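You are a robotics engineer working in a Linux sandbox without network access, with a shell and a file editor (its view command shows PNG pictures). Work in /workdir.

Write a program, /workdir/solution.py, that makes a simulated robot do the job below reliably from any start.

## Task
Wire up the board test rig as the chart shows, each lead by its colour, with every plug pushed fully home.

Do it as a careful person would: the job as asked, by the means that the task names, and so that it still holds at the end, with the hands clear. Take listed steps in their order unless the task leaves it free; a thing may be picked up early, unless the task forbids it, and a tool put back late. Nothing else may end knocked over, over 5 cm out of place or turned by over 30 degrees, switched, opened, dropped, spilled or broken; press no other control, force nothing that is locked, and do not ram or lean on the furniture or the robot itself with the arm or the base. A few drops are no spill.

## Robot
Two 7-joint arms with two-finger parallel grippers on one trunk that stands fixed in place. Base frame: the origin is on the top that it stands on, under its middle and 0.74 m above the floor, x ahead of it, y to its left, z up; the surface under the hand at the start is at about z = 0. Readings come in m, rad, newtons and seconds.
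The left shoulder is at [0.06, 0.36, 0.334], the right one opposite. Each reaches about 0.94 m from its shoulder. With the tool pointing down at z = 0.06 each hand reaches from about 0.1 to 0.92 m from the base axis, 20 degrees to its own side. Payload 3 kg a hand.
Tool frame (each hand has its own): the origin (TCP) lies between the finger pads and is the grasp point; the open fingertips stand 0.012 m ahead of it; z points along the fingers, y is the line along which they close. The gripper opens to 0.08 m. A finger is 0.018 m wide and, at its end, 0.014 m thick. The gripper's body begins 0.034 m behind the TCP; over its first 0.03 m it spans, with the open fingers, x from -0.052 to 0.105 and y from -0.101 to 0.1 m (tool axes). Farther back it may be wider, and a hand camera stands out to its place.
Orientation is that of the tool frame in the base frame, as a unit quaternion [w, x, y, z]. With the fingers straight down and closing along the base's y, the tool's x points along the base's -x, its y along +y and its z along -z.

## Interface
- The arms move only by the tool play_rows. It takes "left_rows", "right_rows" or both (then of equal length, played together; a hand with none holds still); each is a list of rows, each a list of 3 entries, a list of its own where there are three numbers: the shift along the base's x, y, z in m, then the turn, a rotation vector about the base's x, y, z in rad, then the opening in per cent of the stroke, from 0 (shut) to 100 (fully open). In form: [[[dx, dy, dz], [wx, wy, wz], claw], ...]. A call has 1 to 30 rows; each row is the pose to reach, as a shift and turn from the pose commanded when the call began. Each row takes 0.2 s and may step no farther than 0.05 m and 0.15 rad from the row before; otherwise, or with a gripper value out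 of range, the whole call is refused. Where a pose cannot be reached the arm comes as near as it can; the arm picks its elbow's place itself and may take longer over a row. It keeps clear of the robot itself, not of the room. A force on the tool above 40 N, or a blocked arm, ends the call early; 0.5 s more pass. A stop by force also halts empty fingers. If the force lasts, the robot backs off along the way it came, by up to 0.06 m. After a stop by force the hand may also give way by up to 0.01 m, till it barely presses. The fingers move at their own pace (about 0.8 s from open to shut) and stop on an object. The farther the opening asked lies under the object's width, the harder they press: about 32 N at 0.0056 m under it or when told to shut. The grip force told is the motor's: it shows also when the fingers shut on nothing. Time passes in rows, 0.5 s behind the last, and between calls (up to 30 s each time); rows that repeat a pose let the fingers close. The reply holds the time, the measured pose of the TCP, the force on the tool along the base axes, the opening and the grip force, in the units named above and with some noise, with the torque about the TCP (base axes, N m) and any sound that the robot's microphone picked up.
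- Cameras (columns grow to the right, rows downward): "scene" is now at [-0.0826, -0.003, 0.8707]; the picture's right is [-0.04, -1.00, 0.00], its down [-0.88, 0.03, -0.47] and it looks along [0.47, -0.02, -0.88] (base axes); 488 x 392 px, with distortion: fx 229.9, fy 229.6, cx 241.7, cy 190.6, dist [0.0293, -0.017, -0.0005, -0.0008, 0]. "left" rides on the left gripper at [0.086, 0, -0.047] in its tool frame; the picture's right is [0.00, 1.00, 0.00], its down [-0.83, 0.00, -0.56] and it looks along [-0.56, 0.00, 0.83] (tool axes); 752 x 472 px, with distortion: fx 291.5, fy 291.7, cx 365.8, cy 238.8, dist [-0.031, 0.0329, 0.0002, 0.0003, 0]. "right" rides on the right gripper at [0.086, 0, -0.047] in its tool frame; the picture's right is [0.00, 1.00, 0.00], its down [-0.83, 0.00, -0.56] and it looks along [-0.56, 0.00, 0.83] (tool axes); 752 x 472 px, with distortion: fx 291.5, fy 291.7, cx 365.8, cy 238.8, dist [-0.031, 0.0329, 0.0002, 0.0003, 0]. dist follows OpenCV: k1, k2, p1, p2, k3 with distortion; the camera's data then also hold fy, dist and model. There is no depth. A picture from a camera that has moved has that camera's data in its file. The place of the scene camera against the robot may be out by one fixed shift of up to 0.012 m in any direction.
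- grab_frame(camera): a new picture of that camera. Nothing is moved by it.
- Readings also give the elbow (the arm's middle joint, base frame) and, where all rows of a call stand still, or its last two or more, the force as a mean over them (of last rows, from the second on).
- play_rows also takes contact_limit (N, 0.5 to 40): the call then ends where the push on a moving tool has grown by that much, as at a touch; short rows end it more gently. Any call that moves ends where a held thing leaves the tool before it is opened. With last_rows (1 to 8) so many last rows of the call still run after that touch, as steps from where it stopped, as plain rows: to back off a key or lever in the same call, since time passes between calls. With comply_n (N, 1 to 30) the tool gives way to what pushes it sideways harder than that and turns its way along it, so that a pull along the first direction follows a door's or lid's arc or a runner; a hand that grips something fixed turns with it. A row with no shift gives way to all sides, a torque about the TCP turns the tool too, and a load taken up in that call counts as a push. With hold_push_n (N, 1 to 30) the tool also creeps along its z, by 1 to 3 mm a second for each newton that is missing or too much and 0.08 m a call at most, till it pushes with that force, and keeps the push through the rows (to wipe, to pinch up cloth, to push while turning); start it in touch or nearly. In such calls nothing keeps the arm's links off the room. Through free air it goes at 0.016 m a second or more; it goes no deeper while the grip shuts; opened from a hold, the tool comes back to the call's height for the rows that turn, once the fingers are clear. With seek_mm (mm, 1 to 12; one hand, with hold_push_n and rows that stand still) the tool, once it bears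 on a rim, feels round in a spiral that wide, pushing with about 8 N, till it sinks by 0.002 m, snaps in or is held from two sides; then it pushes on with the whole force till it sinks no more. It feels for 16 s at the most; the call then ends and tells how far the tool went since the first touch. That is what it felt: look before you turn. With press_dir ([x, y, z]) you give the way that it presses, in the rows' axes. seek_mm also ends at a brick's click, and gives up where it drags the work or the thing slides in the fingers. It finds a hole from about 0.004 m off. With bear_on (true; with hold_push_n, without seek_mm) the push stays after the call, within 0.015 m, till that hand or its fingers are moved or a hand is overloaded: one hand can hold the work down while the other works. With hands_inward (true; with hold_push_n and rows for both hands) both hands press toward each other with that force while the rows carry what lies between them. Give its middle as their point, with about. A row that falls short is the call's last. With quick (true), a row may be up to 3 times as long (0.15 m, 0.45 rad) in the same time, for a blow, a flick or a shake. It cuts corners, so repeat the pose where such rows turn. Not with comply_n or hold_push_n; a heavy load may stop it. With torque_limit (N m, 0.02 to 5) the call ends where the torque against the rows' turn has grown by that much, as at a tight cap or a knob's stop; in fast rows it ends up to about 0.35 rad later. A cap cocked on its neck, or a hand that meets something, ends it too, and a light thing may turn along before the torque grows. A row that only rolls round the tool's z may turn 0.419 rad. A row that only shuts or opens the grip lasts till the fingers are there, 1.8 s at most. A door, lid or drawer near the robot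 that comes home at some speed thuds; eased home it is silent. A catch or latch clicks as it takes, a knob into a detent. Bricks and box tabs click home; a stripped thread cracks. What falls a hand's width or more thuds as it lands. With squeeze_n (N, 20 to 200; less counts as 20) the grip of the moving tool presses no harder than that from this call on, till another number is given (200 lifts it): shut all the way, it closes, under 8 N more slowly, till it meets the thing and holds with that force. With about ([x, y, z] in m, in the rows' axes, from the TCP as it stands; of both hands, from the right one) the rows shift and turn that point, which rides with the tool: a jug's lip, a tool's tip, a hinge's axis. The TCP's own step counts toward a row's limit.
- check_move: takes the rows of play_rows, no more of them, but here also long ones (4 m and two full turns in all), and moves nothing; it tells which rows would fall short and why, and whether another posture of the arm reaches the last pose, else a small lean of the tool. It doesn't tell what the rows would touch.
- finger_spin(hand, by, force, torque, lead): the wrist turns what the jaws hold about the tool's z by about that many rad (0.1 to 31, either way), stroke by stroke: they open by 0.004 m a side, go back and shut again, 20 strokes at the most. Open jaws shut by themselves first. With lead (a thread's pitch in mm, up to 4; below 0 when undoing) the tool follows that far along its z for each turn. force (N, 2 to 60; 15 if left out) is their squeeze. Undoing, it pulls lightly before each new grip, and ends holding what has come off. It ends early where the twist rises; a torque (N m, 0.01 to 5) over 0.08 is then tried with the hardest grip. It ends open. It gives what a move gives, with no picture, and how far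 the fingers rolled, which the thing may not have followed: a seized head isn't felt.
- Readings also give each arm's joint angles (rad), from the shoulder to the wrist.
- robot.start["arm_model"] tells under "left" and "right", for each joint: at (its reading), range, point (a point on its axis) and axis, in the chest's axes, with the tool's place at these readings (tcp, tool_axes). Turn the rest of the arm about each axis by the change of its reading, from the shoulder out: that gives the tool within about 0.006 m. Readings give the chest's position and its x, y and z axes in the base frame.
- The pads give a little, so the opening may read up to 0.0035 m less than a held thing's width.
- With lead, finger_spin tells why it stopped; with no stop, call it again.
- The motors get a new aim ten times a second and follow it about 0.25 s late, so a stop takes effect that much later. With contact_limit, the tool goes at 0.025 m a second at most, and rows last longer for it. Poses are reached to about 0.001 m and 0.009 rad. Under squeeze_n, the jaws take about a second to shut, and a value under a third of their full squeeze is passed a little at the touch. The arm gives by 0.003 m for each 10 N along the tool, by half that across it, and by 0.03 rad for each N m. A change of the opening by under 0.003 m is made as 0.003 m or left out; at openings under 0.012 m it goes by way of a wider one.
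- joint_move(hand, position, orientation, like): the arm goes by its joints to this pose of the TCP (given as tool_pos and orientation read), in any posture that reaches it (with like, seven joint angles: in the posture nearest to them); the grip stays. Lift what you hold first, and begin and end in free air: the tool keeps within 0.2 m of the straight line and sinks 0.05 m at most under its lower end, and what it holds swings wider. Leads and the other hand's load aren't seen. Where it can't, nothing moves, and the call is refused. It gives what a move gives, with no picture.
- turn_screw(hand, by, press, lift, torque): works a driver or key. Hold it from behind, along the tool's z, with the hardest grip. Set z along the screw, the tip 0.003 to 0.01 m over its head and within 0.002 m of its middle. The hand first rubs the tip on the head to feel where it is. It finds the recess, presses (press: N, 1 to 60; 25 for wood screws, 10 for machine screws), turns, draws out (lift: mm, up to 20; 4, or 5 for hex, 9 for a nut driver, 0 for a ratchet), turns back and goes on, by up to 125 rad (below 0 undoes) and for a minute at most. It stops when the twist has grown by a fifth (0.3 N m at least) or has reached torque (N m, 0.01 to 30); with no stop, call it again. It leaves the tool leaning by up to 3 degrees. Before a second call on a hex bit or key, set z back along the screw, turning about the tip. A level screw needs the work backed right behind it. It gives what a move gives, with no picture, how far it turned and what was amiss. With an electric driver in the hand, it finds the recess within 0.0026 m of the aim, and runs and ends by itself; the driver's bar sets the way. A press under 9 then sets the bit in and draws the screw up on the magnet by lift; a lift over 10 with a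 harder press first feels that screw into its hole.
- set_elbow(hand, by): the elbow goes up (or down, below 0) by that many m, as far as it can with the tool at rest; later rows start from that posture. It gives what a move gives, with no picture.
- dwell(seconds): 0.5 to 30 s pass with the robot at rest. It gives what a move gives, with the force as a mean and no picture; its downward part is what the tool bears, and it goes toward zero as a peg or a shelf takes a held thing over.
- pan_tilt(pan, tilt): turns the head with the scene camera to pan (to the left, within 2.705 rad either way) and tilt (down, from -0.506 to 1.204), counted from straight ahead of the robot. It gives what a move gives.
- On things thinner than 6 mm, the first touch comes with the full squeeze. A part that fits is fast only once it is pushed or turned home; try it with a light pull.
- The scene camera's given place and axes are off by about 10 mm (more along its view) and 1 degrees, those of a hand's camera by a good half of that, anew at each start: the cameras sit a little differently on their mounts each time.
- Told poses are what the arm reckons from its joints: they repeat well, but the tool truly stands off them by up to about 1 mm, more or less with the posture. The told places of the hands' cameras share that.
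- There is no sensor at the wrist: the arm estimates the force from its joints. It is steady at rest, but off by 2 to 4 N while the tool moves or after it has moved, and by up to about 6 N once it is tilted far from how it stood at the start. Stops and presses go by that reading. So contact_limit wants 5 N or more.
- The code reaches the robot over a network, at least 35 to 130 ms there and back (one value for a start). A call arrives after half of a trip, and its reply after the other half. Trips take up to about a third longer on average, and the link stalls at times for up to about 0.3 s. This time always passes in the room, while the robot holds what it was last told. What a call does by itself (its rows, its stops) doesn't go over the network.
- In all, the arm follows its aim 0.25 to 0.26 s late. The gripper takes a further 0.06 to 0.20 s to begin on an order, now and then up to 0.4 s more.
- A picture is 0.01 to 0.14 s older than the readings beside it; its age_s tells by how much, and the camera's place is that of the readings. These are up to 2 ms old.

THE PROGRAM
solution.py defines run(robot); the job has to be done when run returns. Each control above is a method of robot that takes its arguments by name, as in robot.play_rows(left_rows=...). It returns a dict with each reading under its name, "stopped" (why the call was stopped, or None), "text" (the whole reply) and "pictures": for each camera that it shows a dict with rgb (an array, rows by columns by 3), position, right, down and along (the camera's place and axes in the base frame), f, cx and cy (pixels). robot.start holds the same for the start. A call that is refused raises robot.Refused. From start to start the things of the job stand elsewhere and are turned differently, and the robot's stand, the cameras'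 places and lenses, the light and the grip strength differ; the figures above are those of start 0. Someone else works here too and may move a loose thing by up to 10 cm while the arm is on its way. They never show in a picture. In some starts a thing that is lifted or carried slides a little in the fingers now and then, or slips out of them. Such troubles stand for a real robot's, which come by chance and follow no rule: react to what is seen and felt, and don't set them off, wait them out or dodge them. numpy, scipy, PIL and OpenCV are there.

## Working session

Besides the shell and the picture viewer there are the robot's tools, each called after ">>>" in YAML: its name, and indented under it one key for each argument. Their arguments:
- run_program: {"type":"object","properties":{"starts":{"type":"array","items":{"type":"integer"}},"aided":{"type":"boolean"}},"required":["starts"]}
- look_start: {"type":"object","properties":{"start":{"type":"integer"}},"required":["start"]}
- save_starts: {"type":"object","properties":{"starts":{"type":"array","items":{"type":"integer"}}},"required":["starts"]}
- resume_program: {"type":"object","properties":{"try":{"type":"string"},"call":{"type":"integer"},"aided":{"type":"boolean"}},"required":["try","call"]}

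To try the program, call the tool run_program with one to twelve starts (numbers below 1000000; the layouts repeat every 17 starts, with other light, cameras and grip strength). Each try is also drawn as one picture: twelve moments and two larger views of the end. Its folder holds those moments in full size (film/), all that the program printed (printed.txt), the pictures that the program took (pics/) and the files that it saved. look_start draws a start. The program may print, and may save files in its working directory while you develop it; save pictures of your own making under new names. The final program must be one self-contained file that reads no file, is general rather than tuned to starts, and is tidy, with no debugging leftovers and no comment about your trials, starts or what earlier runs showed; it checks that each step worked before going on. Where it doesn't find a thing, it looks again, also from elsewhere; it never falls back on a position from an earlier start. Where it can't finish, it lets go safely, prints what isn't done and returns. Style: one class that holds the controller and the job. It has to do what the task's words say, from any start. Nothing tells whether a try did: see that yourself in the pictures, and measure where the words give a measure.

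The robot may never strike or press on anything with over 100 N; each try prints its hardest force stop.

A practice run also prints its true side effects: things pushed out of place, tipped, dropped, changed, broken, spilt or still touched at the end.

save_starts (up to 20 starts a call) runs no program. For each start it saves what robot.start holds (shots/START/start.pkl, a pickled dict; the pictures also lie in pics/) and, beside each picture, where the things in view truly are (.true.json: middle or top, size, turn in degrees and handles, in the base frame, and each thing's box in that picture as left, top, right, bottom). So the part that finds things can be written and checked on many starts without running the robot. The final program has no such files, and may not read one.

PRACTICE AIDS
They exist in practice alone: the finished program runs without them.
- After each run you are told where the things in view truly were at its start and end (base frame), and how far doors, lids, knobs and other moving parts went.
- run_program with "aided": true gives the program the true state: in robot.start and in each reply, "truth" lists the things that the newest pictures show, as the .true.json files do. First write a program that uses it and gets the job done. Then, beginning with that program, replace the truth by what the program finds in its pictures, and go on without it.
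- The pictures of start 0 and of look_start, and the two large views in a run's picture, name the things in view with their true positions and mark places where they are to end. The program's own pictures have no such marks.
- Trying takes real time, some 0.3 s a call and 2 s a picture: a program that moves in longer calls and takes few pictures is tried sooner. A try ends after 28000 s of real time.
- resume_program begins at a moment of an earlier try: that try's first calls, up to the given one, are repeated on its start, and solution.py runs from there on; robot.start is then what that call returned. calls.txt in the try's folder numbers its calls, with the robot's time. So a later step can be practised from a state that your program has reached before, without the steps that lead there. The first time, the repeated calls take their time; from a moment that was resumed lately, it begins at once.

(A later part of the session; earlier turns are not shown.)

```bash
cd /workdir; cat > dev/ev.py <<'E'
import sys,re
for run in sys.argv[1:]:
    print('==',run); last=''; n=0; out=[]
    for l in open(f'/workdir/runs/{run}/notes.txt'):
        m=re.match(r'   #(\d+) ',l)
        if m: n=int(m.group(1))
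        l=re.sub(r'\s+',' ',l.strip())
        if l.startswith('> plug_in') or l.startswith('> fetch'):
            m=re.match(r'> (\w+) \(<(\w+) \[ ?(\S+) (\S+) \S+ ?\] yaw (\S+) c(\S+)>, (.*?), <at \[ ?(\S+) .*?\] yaw (\S+) tilt (\S+) (.*)>',l)
            g=m.groups(); out.append(f"#{n} {'P' if g[0]=='plug_in' else 'FETCH'} {g[1]} {float(g[2]):.0f},{float(g[3]):.0f} y{g[4]} c{g[5]} >{g[6].replace(' meter','')} @{float(g[7]):.0f} s{g[8]} t{g[9]} {g[10].replace('b0 ','').replace('l0 ','').replace('h0','')}")
        elif l.startswith('= best_order') and not any('order' in o for o in out): out.append(l[2:])
        elif l.startswith('!!'):
            msg=l.split(' ',2)[2]
            if msg!=last: out.append(f'   #{n} {l[:110]}')
            last=msg; continue
        elif l.startswith(('> shed','> reseat')) or 'REFUSED' in l: out.append(f'   #{n} {l[:60]}')
        elif 'clock:' in l or ('STOP' in l and re.search('sank|felt|seek|spiral',l)): out.append(f'   #{n} seek: '+l[l.find('STOP'):][:100])
        elif 'STOP' in l and 'changed by' not in l and 'passed its limit' not in l: out.append(f'   #{n} '+l[l.find('STOP'):][:110])
        elif 'thud' in l: out.append(f'   #{n} thud')
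        last=''
    print('\n'.join(out))
E
python3 dev/ev.py 009_start0 009_start2 009_start14 009_start12
```

```text
== 009_start0
best_order (white, yellow, green, blue, black, red)
#36 P white 423,-118 y15 c1.88 >jig USB @-21 s0.0 t0.25 
#58 P white 436,-158 y4 c1.91 >flash unit USB @-21 s0.0 t0.35 
#81 P yellow 368,-34 y14 c1.88 >current COM @-21 s0.0 t0.28 
#106 P yellow 370,-72 y-14 c1.88 >jig BAT+ @-21 s0.0 t0.25 
#129 FETCH green 349,46 y-3 c1.46 >voltage COM @-14 s0.0 t0.00 l147 h175
#151 P green 358,-69 y-23 c1.97 >voltage COM @-21 s0.0 t0.28 b7 l8 
#176 P green 371,82 y86 c1.97 >jig GND @-21 s-0.4 t0.38 h110
#204 P blue 332,-226 y33 c1.64 >jig RAIL @-21 s0.0 t0.25 l105 h125
   #208 #208 REFUSED joint_move it found no way there; nothing moved
   #229 seek: 2
#244 P blue 362,-254 y-70 c1.95 >voltage V @-21 s0.4 t0.35 
#273 P black 411,298 y-24 c1.82 >jig BAT- @-21 s0.0 t0.25 
#303 P black 424,305 y62 c1.78 >supply - @-21 s-0.6 t0.53 
#331 P red 407,178 y31 c1.96 >current A @-21 s-0.2 t0.28 
#356 P red 388,218 y12 c1.68 >supply + @-21 s0.0 t0.53 h87
== 009_start2
best_order (white, red, green, black, yellow, blue)
#39 P white 394,-260 y-15 c1.80 >flash unit USB @-21 s0.0 t0.25 
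   #42 #42 REFUSED joint_move it found no way there; nothing moved
   #44 #44 REFUSED joint_move it found no way there; nothing moved
#69 P white 408,-221 y15 c1.83 >jig USB @-21 s-0.3 t0.25 
   #87 seek: STOP stopped in row 4 (right hand): it sank and bears again, or is held from two sides; the commande
#97 P red 398,141 y14 c1.90 >supply + @-21 s-0.2 t0.55 
#123 P red 409,100 y14 c1.93 >current A @-21 s0.0 t0.33 
#149 P green 425,12 y28 c1.91 >voltage COM @-21 s-0.2 t0.28 
#177 P green 405,38 y66 c1.88 >jig GND @-21 s-0.6 t0.30 
#199 P yellow 402,-108 y-9 c1.63 >current COM @-21 s0.0 t0.28 h142
#225 P yellow 397,-146 y-42 c1.55 >jig BAT+ @-21 s0.2 t0.25 h286
   #238 !! aim RuntimeError('stopped (right hand): the force on the tool passed its limit at 40 N (the readings are fr
#246 P yellow 376,4 y21 c1.91 >jig BAT+ @-21 s0.0 t0.25 
   #265 seek: STOP stopped in row 4 (right hand): it sank and bears again, or is held from two sides; the commande
   #267 !! push_home RuntimeError('the plug does not go home')
#276 P yellow 366,-9 y14 c1.90 >jig BAT+ @-21 s0.0 t0.25 
   #295 seek: STOP stopped in row 4 (right hand): it sank and bears again, or is held from two sides; the commande
   #297 !! push_home RuntimeError('the plug does not go home')
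#310 P yellow 359,86 y41 c1.73 >jig BAT+ @-21 s0.0 t0.25 
#337 P blue 398,-329 y19 c1.96 >jig RAIL @-21 s-0.2 t0.25 
   #340 #340 REFUSED joint_move it found no way there; nothing moved
   #342 #342 REFUSED joint_move it found no way there; nothing moved
#366 FETCH blue 413,-351 y-61 c1.96 >voltage V @-14 s2.5 t0.40 
#383 P blue 367,-265 y-71 c1.97 >voltage V @-21 s0.2 t0.28 
   #386 #386 REFUSED joint_move it found no way there; nothing moved
   #388 #388 REFUSED joint_move it found no way there; nothing moved
   #396 #396 REFUSED joint_move it found no way there; nothing moved
   #398 #398 REFUSED joint_move it found no way there; nothing moved
#423 FETCH black 307,106 y-2 c1.32 >supply - @-34 s0.6 t0.00 b35 l154 
   #430 !! take RuntimeError('something lies under the hand')
#437 FETCH black 306,106 y-2 c1.34 >supply - @-101 s0.2 t0.00 
#456 P black 345,147 y-24 c1.30 >supply - @-21 s0.2 t0.48 l165 h193
   #466 !! take RuntimeError('something lies under the hand')
#472 FETCH black 341,117 y-40 c1.71 >jig BAT- @-53 s-0.0 t0.00 
   #475 #475 REFUSED joint_move it found no way there; nothing moved
#488 P black 372,-18 y-4 c1.85 >jig BAT- @-21 s0.0 t0.25 
#518 P black 356,140 y41 c1.59 >supply - @-21 s0.0 t0.43 l153 h197
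== 009_start14
best_order (red, yellow, blue, white, green, black)
#47 P red 367,74 y16 c1.91 >supply + @-21 s0.0 t0.48 
#72 P red 384,34 y25 c1.91 >current A @-21 s-0.2 t0.35 
#97 P yellow 361,-111 y-28 c1.93 >current COM @-21 s0.0 t0.28 
#120 P yellow 342,-148 y-32 c1.94 >jig BAT+ @-21 s0.0 t0.25 
#149 P blue 366,-314 y-12 c1.98 >jig RAIL @-21 s0.0 t0.25 
   #152 #152 REFUSED joint_move it found no way there; nothing moved
   #154 #154 REFUSED joint_move it found no way there; nothing moved
#178 P blue 360,-352 y-44 c1.93 >voltage V @-21 s0.4 t0.28 
   #181 #181 REFUSED joint_move it found no way there; nothing moved
   #183 #183 REFUSED joint_move it found no way there; nothing moved
   #192 #192 REFUSED joint_move it found no way there; nothing moved
   #194 #194 REFUSED joint_move it found no way there; nothing moved
#213 P white 333,-204 y-17 c1.88 >jig USB @-21 s0.0 t0.25 
   #216 #216 REFUSED joint_move it found no way there; nothing moved
   #217 !! take RuntimeError('the arm fell short of its goal')
#223 P white 333,-204 y-17 c1.88 >jig USB @-21 s0.0 t0.25 
   #226 #226 REFUSED joint_move it found no way there; nothing moved
   #228 #228 REFUSED joint_move it found no way there; nothing moved
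#253 P white 324,-247 y-4 c1.45 >flash unit USB @-21 s0.0 t0.25 l27 h112
   #256 #256 REFUSED joint_move it found no way there; nothing moved
   #257 !! take RuntimeError('the arm fell short of its goal')
#263 P white 325,-247 y-4 c1.48 >flash unit USB @-21 s0.0 t0.25 l23 h112
   #266 #266 REFUSED joint_move it found no way there; nothing moved
   #267 !! take RuntimeError('the arm fell short of its goal')
#273 FETCH white 324,-247 y-4 c1.47 >flash unit USB @-34 s-0.3 t0.00 l50 h104
   #276 #276 REFUSED joint_move it found no way there; nothing moved
   #277 !! take RuntimeError('the arm fell short of its goal')
#284 FETCH white 324,-247 y-4 c1.49 >flash unit USB @-54 s-0.1 t0.00 l79 h94
   #287 #287 REFUSED joint_move it found no way there; nothing moved
   #288 !! take RuntimeError('the arm fell short of its goal')
#295 FETCH white 324,-247 y-4 c1.47 >flash unit USB @-44 s0.1 t0.00 l83 h100
   #298 #298 REFUSED joint_move it found no way there; nothing moved
   #299 !! take RuntimeError('the arm fell short of its goal')
#305 FETCH white 324,-247 y-4 c1.46 >flash unit USB @-64 s-0.1 t0.00 l73 h89
   #308 #308 REFUSED joint_move it found no way there; nothing moved
   #309 !! take RuntimeError('the arm fell short of its goal')
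#317 P green 288,-61 y-40 c1.96 >voltage COM @-21 s0.0 t0.25 l86 h114
   #332 #332 REFUSED joint_move it found no way there; nothing moved
#351 FETCH green 386,51 y24 c1.84 >jig GND @-44 s-0.4 t0.20 h111
   #358 !! take RuntimeError('something lies under the hand')
   #361 !! next_step LookupError('a plug lies where no hand can take it')
#366 P black 353,36 y66 c1.87 >jig BAT- @-21 s-0.8 t0.30 h319
   #379 !! aim RuntimeError('stopped (left hand): the force on the tool passed its limit at 45 N (the readings are fro
   #382 !! lay_down RuntimeError('stopped (left hand): the force on the tool passed its limit at 55 N (the readings ar
   #385 > shed_cable ()
   #388 > shed_cable ()
#396 P black 258,167 y77 c1.92 >supply - @-21 s0.0 t0.50 
   #450 #450 REFUSED joint_move it found no way there; nothing moved
   #451 !! locate RuntimeError('the arm fell short of its goal')
   #477 #477 REFUSED joint_move it found no way there; nothing moved
   #478 !! locate RuntimeError('the arm fell short of its goal')
   #504 #504 REFUSED joint_move it found no way there; nothing moved
   #505 !! locate RuntimeError('the arm fell short of its goal')
   #529 #529 REFUSED joint_move it found no way there; nothing moved
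   #530 !! locate RuntimeError('the arm fell short of its goal')
#546 FETCH black 360,-8 y27 c1.02 >jig BAT- @-34 s-0.3 t0.20 b48 h561
   #553 !! take RuntimeError('something lies under the hand')
   #554 > shed_cable ()
   #557 > shed_cable ()
   #561 !! locate RuntimeError('stopped (right hand): the force on the tool passed its limit at 47 N (the readings are
   #562 !! locate RuntimeError('stopped (right hand): the force on the tool passed its limit at 44 N (the readings are
   #563 !! locate RuntimeError('stopped (right hand): the force on the tool passed its limit at 46 N (the readings are
   #564 !! locate RuntimeError('stopped (right hand): the force on the tool passed its limit at 59 N (the readings are
   #565 !! locate RuntimeError('stopped (right hand): the force on the tool passed its limit at 46 N (the readings are
   #566 !! locate RuntimeError('stopped (right hand): the force on the tool passed its limit at 59 N (the readings are
   #567 !! locate RuntimeError('stopped (right hand): the force on the tool passed its limit at 46 N (the readings are
   #570 !! locate RuntimeError('stopped (right hand): the force on the tool passed its limit at 50 N (the readings are
   #571 !! locate RuntimeError('stopped (right hand): the force on the tool passed its limit at 45 N (the readings are
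   #572 !! locate RuntimeError('stopped (right hand): the force on the tool passed its limit at 46 N (the readings are
   #573 !! locate RuntimeError('stopped (right hand): the force on the tool passed its limit at 46 N (the readings are
   #574 !! locate RuntimeError('stopped (right hand): the force on the tool passed its limit at 45 N (the readings are
   #575 !! locate RuntimeError('stopped (right hand): the force on the tool passed its limit at 57 N (the readings are
   #577 !! next_step LookupError('a plug lies where no hand can take it')
== 009_start12
best_order (red, yellow, blue, white, green, black)
#40 P red 431,282 y6 c1.94 >supply + @-21 s0.0 t0.53 
#65 P red 436,243 y-24 c1.95 >current A @-21 s0.2 t0.40 
#88 P yellow 419,46 y-31 c1.95 >current COM @-21 s0.2 t0.28 
#115 P yellow 394,12 y-41 c1.96 >jig BAT+ @-21 s0.2 t0.25 
#141 P blue 410,-126 y-31 c1.98 >jig RAIL @-21 s0.0 t0.33 
#165 P blue 389,-160 y-51 c1.96 >voltage V @-21 s0.2 t0.28 
#188 P white 391,-32 y-11 c1.76 >jig USB @-21 s0.0 t0.25 h116
#218 P white 395,-81 y-19 c1.86 >flash unit USB @-21 s0.0 t0.25 
   #236 seek: STOP stopped in row 4 (right hand): it sank and bears again, or is held from two sides; the commande
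#246 FETCH green 421,175 y-8 c1.30 >jig GND @-64 s-0.2 t0.00 h106
   #254 !! take RuntimeError('the cable is not between the fingers')
#257 FETCH green 396,173 y177 c1.48 >voltage COM @-14 s3.1 t0.00 h161
   #266 !! take RuntimeError('the plug is not between the fingers')
#271 FETCH green 430,166 y-14 c1.41 >voltage COM @-64 s0.2 t0.00 h135
   #279 !! take RuntimeError('the cable is not between the fingers')
#282 FETCH green 440,170 y2 c1.52 >voltage COM @-93 s0.3 t0.00 l3 h60
   #294 !! lay_down RuntimeError('stopped (left hand): the force on the tool passed its limit at 46 N (the readings ar
#299 P green 408,212 y52 c1.64 >jig GND @-21 s-0.6 t0.25 b2 l107 h232
   #308 !! take RuntimeError('something lies under the hand')
#312 FETCH green 420,199 y27 c1.61 >voltage COM @-112 s1.0 t0.20 l10 h53
   #323 !! lay_down RuntimeError('stopped (left hand): the force on the tool passed its limit at 50 N (the readings ar
#329 P black 384,351 y-37 c1.68 >jig BAT- @-21 s0.0 t0.25 b2 l9 h7
#376 FETCH black 448,394 y44 c1.53 >supply - @-104 s-0.1 t0.40 
   #380 #380 REFUSED joint_move it found no way there; nothing moved
   #389 #389 REFUSED joint_move it found no way there; nothing moved
   #390 !! lay_down RuntimeError('the arm fell short of its goal')
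   #394 #394 REFUSED joint_move it found no way there; nothing moved
#401 P black 399,355 y46 c1.94 >supply - @-21 s-0.4 t0.50 
#428 P green 373,192 y62 c1.82 >jig GND @-21 s-0.6 t0.25 b1 l25 h8
   #452 seek: STOP stopped in row 4 (left hand): it sank and bears again, or is held from two sides; the commanded
   #452 !! push_home RuntimeError('the pin does not enter the socket')
#461 P green 388,31 y-17 c1.73 >voltage COM @-21 s0.0 t0.28 
   #468 !! take RuntimeError('the plug is not between the fingers')
#474 P green 388,30 y-17 c1.55 >voltage COM @-21 s0.0 t0.28 h3
#501 FETCH green 389,198 y104 c1.93 >jig GND @-14 s4.0 t0.40 
   #512 #512 REFUSED joint_move it found no way there; nothing moved
   #513 !! lay_down RuntimeError('the arm fell short of its goal')
#521 FETCH green 351,229 y118 c1.98 >jig GND @-14 s-0.3 t0.00 h8
#545 P green 356,193 y43 c1.94 >jig GND @-21 s0.0 t0.25 
```

```bash
cd /workdir; ls; ls runs; wc -l src/*.py; cat src/a_head.py src/b_geom.py src/c_kin.py
```

```text
dev
pics
runs
shots
solution.py
src
start0
002_start2
003_start0
004_start0
004_start12
004_start14
004_start2
005_start0
006_start0
006_start2
007_start0
007_start2
007_start5
008_start0
008_start2
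008_start5
009_start0
009_start12
009_start14
009_start2
009_start5
   48 src/a_head.py
   59 src/b_geom.py
  135 src/c_kin.py
   59 src/d_cam.py
  136 src/e_sock.py
  231 src/f_plug.py
  162 src/g_plan.py
  392 src/h_job.py
 1222 total
"""Wires up the board test rig: each lead goes, by its colour, to the sockets that the chart shows.

Poses are (position, rotation matrix) pairs in the base frame. The rig's frame has its origin on
the bench under the RAIL socket, x into the instruments and y to the left. A plug's frame has its
origin where the pin leaves the body, and x along the pin.
"""
import itertools
from types import SimpleNamespace

import cv2
import numpy as np
from scipy.optimize import least_squares
from scipy.spatial.transform import Rotation

# The rig: the sockets' places along its front, and each instrument's span and height.
SOCKETS = {
    "supply +": 0.329, "supply EARTH": 0.293, "supply -": 0.257,
    "current meter A": 0.201, "current meter mA": 0.165, "current meter COM": 0.129,
    "jig BAT+": 0.072, "jig BAT-": 0.036, "jig RAIL": 0.0, "jig GND": -0.036, "jig USB": -0.072,
    "voltage meter V": -0.131, "voltage meter COM": -0.167, "flash unit USB": -0.239,
}
SOCKET_HEIGHT = 0.040
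INSTRUMENTS = [(0.234, 0.348, 0.110), (0.105, 0.219, 0.100), (-0.094, 0.093, 0.075),
               (-0.190, -0.110, 0.100), (-0.272, -0.205, 0.075)]

# The plugs: half width, half height and length of the pin, by the colour of the lead.
BODY_LENGTH, BOOT_LENGTH, EDGE_RADIUS = 0.028, 0.010, 0.0025
BANANA = SimpleNamespace(half_width=0.006, half_height=0.006, pin=0.014)
USB = SimpleNamespace(half_width=0.008, half_height=0.005, pin=0.009)
PLUGS = {"black": BANANA, "red": BANANA, "green": BANANA, "yellow": BANANA, "white": USB, "blue": BANANA}

# The robot: the mast of the head, and the point between the pads that the hand's camera faces (tool frame).
MAST = np.zeros(3), np.array([-0.2, 0.0, 0.62])
PAD_FRONT = np.array([0.009, 0.0, 0.001])
HANDS = ("left", "right")
STROKE = 0.08
FINGER_THICKNESS = 0.014
EMPTY_GAP = 0.0005

# The job: how far behind a plug's front it is held, and the fingers' height when it is carried.
GRIP_BACK = 0.021
CARRY_HEIGHT = 0.095
CLEAR_HEIGHT = 0.135

CHART = {"black": ["supply -", "jig BAT-"], "red": ["supply +", "current meter A"],
         "green": ["jig GND", "voltage meter COM"], "yellow": ["current meter COM", "jig BAT+"],
         "white": ["jig USB", "flash unit USB"], "blue": ["jig RAIL", "voltage meter V"]}


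# ---------------------------------------------------------------- geometry

def turn(vector):
    return Rotation.from_rotvec(vector).as_matrix()


def turn_between(start, end):
    return Rotation.from_matrix(end @ start.T).as_rotvec()


def heading(yaw, pitch=0.0):
    """A frame whose x axis points along yaw and rises by pitch."""
    return turn([0, 0, yaw]) @ turn([0, -pitch, 0])


def yaw_of(rotation):
    return np.arctan2(rotation[1, 0], rotation[0, 0])


def fingers_down(yaw=0.0, tilt=0.0):
    """The tool's rotation with the camera behind the fingers, which lean forward by tilt."""
    return heading(yaw, tilt) @ np.diag([-1.0, 1.0, -1.0])


def place(pose, points):
    return pose[0] + np.asarray(points, float) @ pose[1].T


def within(pose, points):
    return (np.asarray(points, float) - pose[0]) @ pose[1]


def compose(outer, inner):
    return place(outer, inner[0]), outer[1] @ inner[1]


def invert(pose):
    return -pose[0] @ pose[1], pose[1].T


def shifted(pose, shift):
    return pose[0] + shift, pose[1]


def segment_distance(points, start, end):
    line = end - start
    share = np.clip((points - start) @ line / (line @ line + 1e-12), 0, 1)
    return np.linalg.norm(points - start - share[..., None] * line, axis=-1)


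def box_points(xs, ys, zs, step):
    axes = [np.linspace(low, high, int((high - low) / step) + 2) for low, high in (xs, ys, zs)]
    return np.array(list(itertools.product(*axes)))


def socket_point(rig, name):
    return place(rig, [0, SOCKETS[name], SOCKET_HEIGHT])


# ---------------------------------------------------------------- the arms

def arm_model(told, chest):
    axes = np.array(told["axis"])
    return SimpleNamespace(
        at=np.array(told["at"]), range=np.array(told["range"]), point=np.array(told["point"]) + chest,
        axis=axes / np.linalg.norm(axes, axis=1, keepdims=True),
        tool=(np.array(told["tcp"]) + chest, np.array(told["tool_axes"]).T))


def turns(axis, angles):
    return turn(np.outer(angles, axis))


def forward(arm, angles):
    """For each row of joint angles: the tool's position and rotation, and the joints' points and axes."""
    rotation, shift = np.tile(np.eye(3), (len(angles), 1, 1)), np.zeros((len(angles), 3))
    points, axes = [], []
    for point, axis, angle in zip(arm.point, arm.axis, (angles - arm.at).T):
        points.append(rotation @ point + shift)
        axes.append(rotation @ axis)
        rotation = rotation @ turns(axis, angle)
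        shift = points[-1] - rotation @ point
    return rotation @ arm.tool[0] + shift, rotation @ arm.tool[1], np.stack(points, 1), np.stack(axes, 1)


def angle_about(axis, start, end):
    start, end = (v - np.outer(v @ axis, axis) for v in (np.atleast_2d(start), np.atleast_2d(end)))
    return np.arctan2(np.cross(start, end) @ axis, np.sum(start * end, 1))


def two_turns(a, b, start, end, branch):
    """The angles about a and about b that carry start to end, b turning first; NaN where there are none."""
    cosine, normal = a @ b, np.cross(a, b)
    along_a = (cosine * (start @ b) - end @ a) / (cosine ** 2 - 1)
    along_b = (cosine * (end @ a) - start @ b) / (cosine ** 2 - 1)
    rest = np.sum(start * start, -1) - along_a ** 2 - along_b ** 2 - 2 * along_a * along_b * cosine
    rest = branch * np.sqrt(np.where(rest >= 0, rest, np.nan) / (normal @ normal))
    between = np.outer(along_a, a) + np.outer(along_b, b) + np.outer(rest, normal)
    return angle_about(a, between, end), angle_about(b, start, between)


def postures(arm, pose, count):
    """Joint angles that reach a pose: every solution for count settings of the last joint."""
    axis, point = arm.axis, arm.point
    whole = compose(pose, invert(arm.tool))
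    last = np.linspace(*arm.range[6], count) - arm.at[6]
    wrist_turn = whole[1] @ turns(axis[6], -last)
    shoulder = np.einsum("nji,j->ni", wrist_turn, point[0] - place(whole, point[6])) + point[6] - point[4]
    forearm, upper_arm = point[4] - point[3], point[0] - point[3]
    cosine = ((forearm @ forearm + upper_arm @ upper_arm - np.sum(shoulder ** 2, 1))
              / (2 * np.linalg.norm(forearm) * np.linalg.norm(upper_arm)))
    straight = angle_about(axis[3], forearm, upper_arm)[0]
    elbow = straight - np.arccos(np.clip(cosine, -1, 1)) * np.sign(straight)
    elbow_turn = turns(axis[3], elbow)
    bent = np.einsum("nji,j->ni", elbow_turn, upper_arm) - forearm
    solutions = []
    for wrist_branch, shoulder_branch in itertools.product((1, -1), repeat=2):
        fifth, sixth = two_turns(axis[4], axis[5], shoulder, bent, wrist_branch)
        real = np.isfinite(fifth) & (np.abs(cosine) < 1)
        fifth, sixth = np.nan_to_num([fifth, sixth])
        upper = wrist_turn @ (elbow_turn @ turns(axis[4], fifth) @ turns(axis[5], sixth)).swapaxes(1, 2)
        first, second = np.nan_to_num(two_turns(axis[0], axis[1], axis[2], upper @ axis[2], shoulder_branch))
        roll = (turns(axis[0], first) @ turns(axis[1], second)).swapaxes(1, 2) @ upper
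        third = angle_about(axis[2], axis[3], roll @ axis[3])
        solutions.append(np.c_[first, second, third, elbow, fifth, sixth, last][real] + arm.at)
    middle = arm.range.mean(1)
    angles = (np.vstack(solutions) - middle + np.pi) % (2 * np.pi) - np.pi + middle
    return angles[((angles > arm.range[:, 0]) & (angles < arm.range[:, 1])).all(1)]


def strain(arm, angles):
    """How awkward postures are: near joint limits or a singularity, elbow out, low or at the mast."""
    def over(amount):
        return np.maximum(amount, 0) ** 2

    tool, _, points, axes = forward(arm, angles)
    margin = np.minimum(angles - arm.range[:, 0], arm.range[:, 1] - angles)
    jacobian = np.concatenate([np.cross(axes, tool[:, None] - points), 0.3 * axes], 2)
    elbow = points[:, 3]
    outward = elbow[:, 1] * np.sign(arm.point[0, 1])
    return ((20 * over(0.4 - margin) + 200 * over(0.15 - margin)).sum(1)
            + 300 * over(0.1 - np.linalg.svd(jacobian, compute_uv=False)[:, -1])
            + 3000 * over(outward - 0.35) + 100 * over(0.45 - elbow[:, 2]) + 2000 * over(0.03 - outward)
            + 3000 * over(0.19 - segment_distance(elbow, *MAST))
            + 3 * over(1.2 - angles[:, 0]) + 0.5 * np.maximum(-angles[:, 4], 0))


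def least_strain(arm, pose):
    angles = postures(arm, pose, 60)
    return strain(arm, angles).min() if len(angles) else np.inf


def poses_between(start, goal):
    shift, swing = goal[0] - start[0], turn_between(start[1], goal[1])
    count = int(max(2, np.linalg.norm(shift) / 0.04, np.linalg.norm(swing) / 0.15)) + 1
    return [(start[0] + shift * k / count, turn(swing * k / count) @ start[1]) for k in range(count + 1)]


def plan_path(arm, angles, start, goal, onward, tolerance):
    """Poses with joint angles that lead along the straight line to goal in easy postures, or None.

    The last posture is one from which the arm can go on smoothly to the pose onward, if there is one.
    """
    poses, swing = poses_between(start, goal), turn_between(start[1], goal[1])
    count = len(poses) - 1
    poses += poses_between(goal, onward)[1:] if onward else []
    choices, links, totals = [angles[None]], [], np.zeros(1)
    for k in range(1, len(poses)):
        options = postures(arm, poses[k], 240)
        if not len(options):
            return None
        change = np.sum((options[:, None] - choices[-1]) ** 2, 2)
        sums = totals + (0.5 * change + 0.3 * change ** 2) * (20 if k > count else 1)
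        totals = sums.min(1) + strain(arm, options) * (2 if k in (count, len(poses) - 1) else 0.3)
        choices.append(options)
        links.append(sums.argmin(1))
    index, path = totals.argmin(), [angles] * len(poses)
    for k in range(len(poses) - 1, 0, -1):
        path[k], index = choices[k][index], links[k - 1][index]

    def keeps_to_line(i, j):
        shares = np.linspace(0, 1, 9)[:, None]
        positions, rotations, _, _ = forward(arm, path[i] + shares * (path[j] - path[i]))
        wanted = turn(swing * (i + shares * (j - i)) / count) @ start[1]
        astray = Rotation.from_matrix(rotations @ wanted.swapaxes(1, 2)).magnitude().max()
        return max(segment_distance(positions, poses[i][0], poses[j][0]).max(), astray / 10) < tolerance

    stops = [0]
    while stops[-1] < count:
        i = stops[-1]
        stops.append(next((j for j in range(count, i + 1, -1) if keeps_to_line(i, j)), i + 1))
    return [(poses[k], path[k]) for k in stops[1:]]
```

```bash
cd /workdir; cat src/h_job.py
```

```text
# ---------------------------------------------------------------- the controller and the job

class RigWirer:
    """One hand works at a time while the other waits aside. A step that fails raises RuntimeError."""

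    def __init__(self, robot):
        self.robot = robot
        self.state = robot.start
        self.hand = None
        self.arms, self.nominal, self.opening, self.mount_error, self.rigs = {}, {}, {}, {}, {}
        for hand in HANDS:
            self.arms[hand] = arm_model(robot.start["arm_model"][hand], np.array(robot.start["chest position"]))
            self.nominal[hand] = compose(invert(self.pose(hand)), told_pose(robot.start["pictures"][hand]))
            self.opening[hand] = robot.start[hand + "_finger_gap"]
            self.mount_error[hand] = np.zeros(6)
        self.wiring = {}
        self.plugged = {}
        self.loose = {colour: [] for colour in PLUGS}
        self.missed = []
        self.held = None

    # ------------------------------------------------------------ readings and motion

    @property
    def rig(self):
        return self.rigs[self.hand]

    @property
    def gap(self):
        return self.state[self.hand + "_finger_gap"]

    @property
    def force(self):
        return np.array(self.state.get(self.hand + "_mean force", self.state[self.hand + "_force"]))

    def pose(self, hand=None):
        hand = hand or self.hand
        rotation = Rotation.from_quat(np.roll(self.state[hand + "_orientation"], -1))
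        return np.array(self.state[hand + "_tool_pos"]), rotation.as_matrix()

    def look(self):
        picture = self.robot.grab_frame(camera=self.hand)["pictures"][self.hand]
        return make_view(picture, self.nominal[self.hand], self.mount_error[self.hand])

    def play(self, shift=(0, 0, 0), swing=(0, 0, 0), step=0.02, hold=0, **limits):
        """Shifts and turns the tool evenly. With limits, tells whether one of them stopped the motion."""
        count = int(np.clip(np.ceil(max(np.linalg.norm(shift) / step, np.linalg.norm(swing) / 0.1)), 1, 30 - hold))
        claw = float(np.clip(100 * self.opening[self.hand] / STROKE, 0, 100))
        rows = [[[float(v) * k / count for v in shift], [float(v) * k / count for v in swing], claw]
                for k in [*range(1, count + 1), *[count] * hold]]
        self.state = self.robot.play_rows(**{self.hand + "_rows": rows}, **limits)
        if self.state["stopped"] and not limits:
            raise RuntimeError(self.state["stopped"])
        return bool(self.state["stopped"])

    def move(self, goal, **options):
        """A short straight move."""
        position, rotation = self.pose()
        stopped = self.play(goal[0] - position, turn_between(rotation, goal[1]), **options)
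        if not stopped and np.linalg.norm(self.pose()[0] - goal[0]) > 0.008:
            raise RuntimeError("the arm fell short of its goal")

    def set_fingers(self, opening):
        if abs(opening - self.opening[self.hand]) > 0.001:
            self.opening[self.hand] = opening
            self.play(hold=2)

    def travel(self, goal, tolerance=0.015, onward=None):
        """A long move near the straight line, in postures that keep the elbow in and up."""
        angles = np.array(self.state[self.hand + "_joint angles"])
        path = plan_path(self.arms[self.hand], angles, self.pose(), goal, onward, tolerance)
        if path is None:
            raise RuntimeError("the way is out of the arm's reach")
        for (position, rotation), like in path:
            quaternion = np.roll(Rotation.from_matrix(rotation).as_quat(), 1)
            try:
                self.state = self.robot.joint_move(hand=self.hand, position=position.tolist(),
                                                   orientation=quaternion.tolist(), like=like.tolist())
            except self.robot.Refused:
                self.move((position, rotation))
            if self.state["stopped"]:
                raise RuntimeError(self.state["stopped"])

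    def rise(self, height=CLEAR_HEIGHT):
        """Takes the hand straight up, and frees the open fingers of a cable that holds them back."""
        for _ in range(4):
            up = height - self.pose()[0][2]
            if up < 0.01 or not self.play([0, 0, up], step=0.006, contact_limit=10) or self.opening[self.hand] == 0:
                return
            self.shed_cable()

    def shed_cable(self):
        """A cable hangs on the ledge of a pad: the fingers open wide and give way to the side it pulls to."""
        position, rotation = self.pose()
        side = rotation[:, 1] * np.sign(self.force @ rotation[:, 1])
        self.play([0, 0, np.clip(0.065 - position[2], -0.02, 0)])
        self.opening[self.hand] = 0.07
        self.play(0.04 * side, step=0.008, contact_limit=10)

    def park(self):
        self.rise()
        side = 1 if self.hand == "left" else -1
        self.travel((np.array([0.46, 0.35 * side, 0.34]), fingers_down(0, -0.3)), 0.04)

    def use(self, hand):
        if hand != self.hand:
            self.park()
            self.hand = hand

    # ------------------------------------------------------------ finding the rig

    def find_rig(self):
        """Parks the hands, spots the rig with the head and measures it with each hand's camera."""
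        for self.hand in HANDS:
            self.set_fingers(0.0)
            self.park()
        pan, tilt = self.state["head pan, tilt"]
        for turn_by, lift_by in ((0, 0), (0, 0.15), (0.3, 0.1), (-0.3, 0.1)):
            if turn_by or lift_by:
                self.state = self.robot.pan_tilt(pan=pan + turn_by, tilt=tilt - lift_by)
            guess = spot_rig(make_view(self.robot.grab_frame(camera="scene")["pictures"]["scene"]))
            if guess:
                break
        else:
            raise RuntimeError("the rig was not found")
        for hand in HANDS:
            self.use(hand)
            guess = self.measure_rig(guess)
            self.look_down(place(guess, [-0.17, 0.2 if hand == "left" else -0.2, 0]), 0.24)

    def measure_rig(self, guess):
        """Pictures of the sockets from several sides give the rig's pose and how the camera sits."""
        side = 1 if self.hand == "left" else -1
        for extra in (0.0, 0.03, -0.03):
            pictures, rig = [], None
            for back, aside, height, yaw, tilt in ((0.10, 0.10, 0.15, 0.0, 0.5), (0.09, 0.02, 0.10, 0.3, 0.4),
                                                   (0.09, 0.14, 0.10, -0.3, 0.4), (0.07, 0.06, 0.07, 0.0, 0.2)):
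                self.travel((place(rig or guess, [-back, side * aside + extra, height]),
                             fingers_down(side * yaw, tilt)), 0.025)
                pictures.append(self.robot.grab_frame(camera=self.hand)["pictures"][self.hand])
                rig = rig or match_sockets(make_view(pictures[-1]), guess)
                if rig is None:
                    break
            self.rise()
            result = rig and adjust(pictures, self.nominal[self.hand], rig)
            if result:
                self.rigs[self.hand], self.mount_error[self.hand] = result
                return self.rig
        raise RuntimeError("the sockets were not found")

    # ------------------------------------------------------------ finding the plugs

    def free_sockets(self, colour):
        return [name for name in self.wiring[colour] if name not in self.plugged]

    def look_down(self, point, height=0.15):
        """Maps the bench from above a point and notes the loose plugs that show."""
        x, y, _ = within(self.rig, point)
        self.rise()
        self.travel((place(self.rig, [min(x, -0.09) + 0.065, y, height]), fingers_down(yaw_of(self.rig[1]), -0.35)), 0.02)
        bench = bench_map(self.look(), self.rig, self.plugged)
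        leads = map_leads(bench, self.rig, self.plugged)
        bench.plugs = {}
        for colour in self.wiring:
            count = len(self.free_sockets(colour))
            bench.plugs[colour] = find_plugs(bench, self.rig, colour)[:count] if count else []
            for plug in bench.plugs[colour]:
                survey_plug(plug, leads)
            elsewhere = [plug for plug in self.loose[colour] if not on_map(bench, plug.middle)]
            self.loose[colour] = (bench.plugs[colour] + elsewhere)[:count]
        return bench

    def locate(self, colour):
        """A bench map from right above a lead's loose plugs; searches the bench if they are not where last seen."""
        search = [place(self.rig, [x, y, 0]) for x in (-0.17, -0.27) for y in (0.2, 0.0, -0.2, 0.4, -0.42)]
        for looks in range(16):
            if self.loose[colour]:
                points = [plug.middle for plug in self.loose[colour]]
                point = np.mean(points, 0) if np.ptp(points, axis=0).max() < 0.09 else points[0]
                del self.loose[colour][0]
                aim = np.mean([socket_point(self.rig, name)[1] for name in self.free_sockets(colour)])
                self.use("left" if point[1] + aim > (-0.06 if self.hand == "left" else 0.06) else "right")
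                bench = self.look_down(point)
                if any(np.linalg.norm(plug.middle - point) < 0.05 or looks > 2 for plug in bench.plugs[colour]):
                    return bench
            elif search:
                point = search.pop(0)
                self.use("left" if point[1] > 0 else "right")
                self.look_down(point, 0.24)
        raise LookupError("no loose plug was found")

    # ------------------------------------------------------------ handling a plug

    def check_hold(self, shape):
        if not -0.0028 < self.gap - 2 * shape.half_width < 0.0008:
            raise RuntimeError("the plug is not between the fingers")

    def take(self, plug, grasp, bench):
        """Shuts the fingers on a plug or its cable, after a second look from close by.

        Among hanging cables the fingers come down shut and push them aside, so that none gets between them.
        """
        tool = grasp.tool
        self.missed.append(tool[0])
        self.travel((np.r_[tool[0][:2], CLEAR_HEIGHT], tool[1]), onward=tool)
        self.opening[self.hand] = 0.0 if grasp.hanging > 4 else grasp.opening
        self.move(shifted(tool, [0, 0, 0.046]), hold=1)
        if grasp.on_body:
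            pose, fits = fit_plug(self.look(), grey_near(bench, plug.middle), plug.colour, plug.pose,
                                  [0.002, 0.003, 0.001, 0.05, 0.03, 0.06], 10.0)
            if fits.sum() > 20 and fits.mean() > 0.4:
                tool = grasp_pose(pose, grasp)
            elif grasp.hanging + grasp.lying == 0:
                raise RuntimeError("the plug is no longer where it was seen")
        above = shifted(tool, [0, 0, 0.0145 - grasp.height])
        if self.opening[self.hand] == 0:
            start = shifted(above, sweep_start(self.rig, self.plugged, plug, tool))
            self.move(shifted(start, [0, 0, 0.032]), hold=1)
            self.move(start, step=0.005, contact_limit=8)
            self.move(above, step=0.005, contact_limit=8)
            self.set_fingers(grasp.opening)
        else:
            self.move(shifted(above, [0, 0, 0.006]))
        self.move(tool, step=0.003, contact_limit=7)
        if np.linalg.norm(self.pose()[0] - tool[0]) > 0.0065 - grasp.height / 2:
            raise RuntimeError("something lies under the hand")
        self.set_fingers(0.0)
        if grasp.on_body:
            self.check_hold(plug.shape)
        elif not EMPTY_GAP < self.gap < 0.008:
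            raise RuntimeError("the cable is not between the fingers")
        self.missed.pop()

    def draw_back(self, grasp):
        """Brings the held plug far enough from the rig to pass up between the plugs that are in."""
        room = within(self.rig, self.pose()[0])[0] + min(0.08 + grasp.behind, 0.14)
        if room > 0.002:
            self.play(-room * self.rig[1][:, 0] + [0, 0, 0.002], step=0.005, contact_limit=25)

    def lift(self, plug, grasp):
        """Draws a plug out from under the cables that cross it and lifts it."""
        x, y, _ = within(plug.pose, plug.hanging).T
        crossing = x[(np.abs(y) < 0.008) & (x > -0.02 - 2 * grasp.behind) & (x < plug.shape.pin + 0.003)]
        if len(crossing) > 10:
            self.play(-min(plug.shape.pin + 0.006 - np.median(crossing), 0.045) * grasp.ahead + [0, 0, 0.003],
                      step=0.005, contact_limit=8)
        self.draw_back(grasp)
        self.rise(CARRY_HEIGHT)

    def lay_down(self):
        """Lays the held plug on a clear place, trailing it so that it lies straight."""
        (plug, name, grasp, bench), self.held = self.held, None
        spot = free_spot(self.arms[self.hand], self.rig, bench, plug, grasp, name)
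        trail = np.zeros(3) if grasp.on_body else min(grasp.behind, 0.04) * self.rig[1][:, 0]
        self.travel((np.r_[(spot[0] + trail)[:2], CARRY_HEIGHT], spot[1]), onward=spot)
        self.move(shifted(spot, trail + [0, 0, 0.04]))
        self.move(spot, step=0.005, contact_limit=7)
        self.set_fingers(max(self.gap + 0.008, 0.015))
        plug.middle = spot[0] + grasp.behind * self.rig[1][:, 0]
        self.rise()

    def let_go(self):
        """After a step that failed: lays down whatever is held and takes the hand up out of the way."""
        if self.held and self.gap > EMPTY_GAP:
            try:
                self.draw_back(self.held[2])
                self.rise(CARRY_HEIGHT)
                self.lay_down()
            except RuntimeError as trouble:
                print(f"The plug is put down on the spot: {trouble}")
        self.held = None
        if self.opening[self.hand] == 0 and self.gap > EMPTY_GAP:
            self.play([0, 0, min(0.018 - self.pose()[0][2], 0)], step=0.005, contact_limit=8)
            self.set_fingers(max(self.gap + 0.008, 0.015))
        self.rise()

    def fetch(self, plug, name, grasp, bench):
        """Brings a plug that can't be plugged in from where it lies to a better place."""
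        self.take(plug, grasp, bench)
        self.held = plug, name, grasp, bench
        self.lift(plug, grasp)
        self.lay_down()

    def plug_in(self, plug, name, grasp, bench):
        self.take(plug, grasp, bench)
        self.held = plug, name, grasp, bench
        hold = hold_on(self.pose(), plug, grasp)
        self.lift(plug, grasp)
        self.check_hold(plug.shape)
        self.push_home(plug, self.aim(plug, name, hold), hold)
        self.plugged[name], self.held = plug.colour, None
        self.loose[plug.colour] = [other for other in self.loose[plug.colour] if other is not plug]
        self.set_fingers(2 * plug.shape.half_width + 0.009)
        self.play(self.rig[1] @ [-0.012, 0, 0.03], step=0.012)
        self.rise()

    def aim(self, plug, name, hold):
        """Carries the plug to its socket and looks past it; gives the socket's pose as the camera sees it."""
        socket = socket_point(self.rig, name), self.rig[1]
        side = np.sign(within(socket, self.pose()[0])[1]) or 1.0

        def tool_at(back, aside, up):
            return compose(socket, compose((np.array([-plug.shape.pin - back, aside, up]), np.eye(3)), invert(hold)))

        self.travel(tool_at(0.035, 0.018 * side, 0.045), 0.012, onward=tool_at(-plug.shape.pin, 0, 0))
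        for aside in (0.018, -0.018, 0.0):
            self.move(tool_at(0.012, aside * side, 0.028), hold=1)
            self.check_hold(plug.shape)
            offset = socket_offset(self.look(), self.rig, name, self.plugged)
            if offset is not None:
                return shifted(socket, offset)
        return socket

    def push_home(self, plug, socket, hold):
        """Feeds the pin into the socket gently, then pushes till the plug snaps home."""
        axis, pin = socket[1][:, 0], plug.shape.pin

        def depth():
            return within(socket, place(self.pose(), hold[0]))[0] + pin

        start = compose(shifted(socket, -(pin + 0.005) * axis), invert(hold))
        self.move(shifted(start, [0, 0, 0.024] - 0.004 * axis))
        self.move(shifted(start, -0.002 * axis), step=0.008)
        self.move(start, hold=2)
        self.check_hold(plug.shape)
        rest = self.force
        self.play(0.0105 * axis, step=0.0012, hold=2, contact_limit=12)
        if depth() < 0.0025:
            self.play(-0.003 * axis, hold=1)
            self.play(hold=3, hold_push_n=12, seek_mm=4, press_dir=axis.tolist())
            if depth() < 0.0025:
                raise RuntimeError("the pin does not enter the socket")
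        for _ in range(10):
            push = (rest - self.force) @ axis
            if "snap" in str(self.state.get("heard")):
                return
            if push > 33:
                break
            self.play(np.clip(pin - depth() + 0.001, 0.0015, (37 - push) / 3300) * axis, step=0.0012, hold=2)
        if depth() < pin - 0.002:
            raise RuntimeError("the plug does not go home")

    # ------------------------------------------------------------ the job

    def next_step(self, colour):
        """Plugs in one of a lead's loose plugs or, if none lies well for that, brings one to a better place."""
        bench = self.locate(colour)
        pairs = pair_up(bench.plugs[colour], {name: socket_point(self.rig, name) for name in self.free_sockets(colour)})
        for act in (self.plug_in, self.fetch):
            options = []
            for (rank, (plug, name)), hand in itertools.product(enumerate(pairs), HANDS):
                scene = self.arms[hand], self.rigs[hand], self.plugged, self.missed, plug
                cost, grasp = plugging_grasp(*scene, name) if act == self.plug_in else fetching_grasp(*scene)
                if grasp:
                    options.append((cost + 1.5 * rank + (hand != self.hand), hand, plug, name, grasp))
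            if options:
                _, hand, plug, name, grasp = min(options, key=lambda option: option[0])
                self.use(hand)
                return act(plug, name, grasp, bench)
        raise LookupError("a plug lies where no hand can take it")

    def connect(self, colour):
        attempts, self.missed = 0, []
        while self.free_sockets(colour) and attempts < 6:
            count = len(self.plugged)
            try:
                self.next_step(colour)
            except LookupError as trouble:
                print(f"{colour} lead: {trouble}")
                return
            except RuntimeError as trouble:
                print(f"{colour} lead: {trouble}")
                self.let_go()
            attempts = 0 if len(self.plugged) > count else attempts + 1

    def run(self):
        self.wiring = CHART
        self.find_rig()
        for _ in range(2):
            colours = [colour for colour in self.wiring if self.free_sockets(colour)]
            while colours:
                colour, *colours = best_order(self.rig, self.wiring, self.loose, colours)
                self.connect(colour)
        self.park()
        for colour in self.wiring:
            for name in self.free_sockets(colour):
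                print(f"Not done: the {colour} lead is not in the socket {name}.")


def run(robot):
    RigWirer(robot).run()
```

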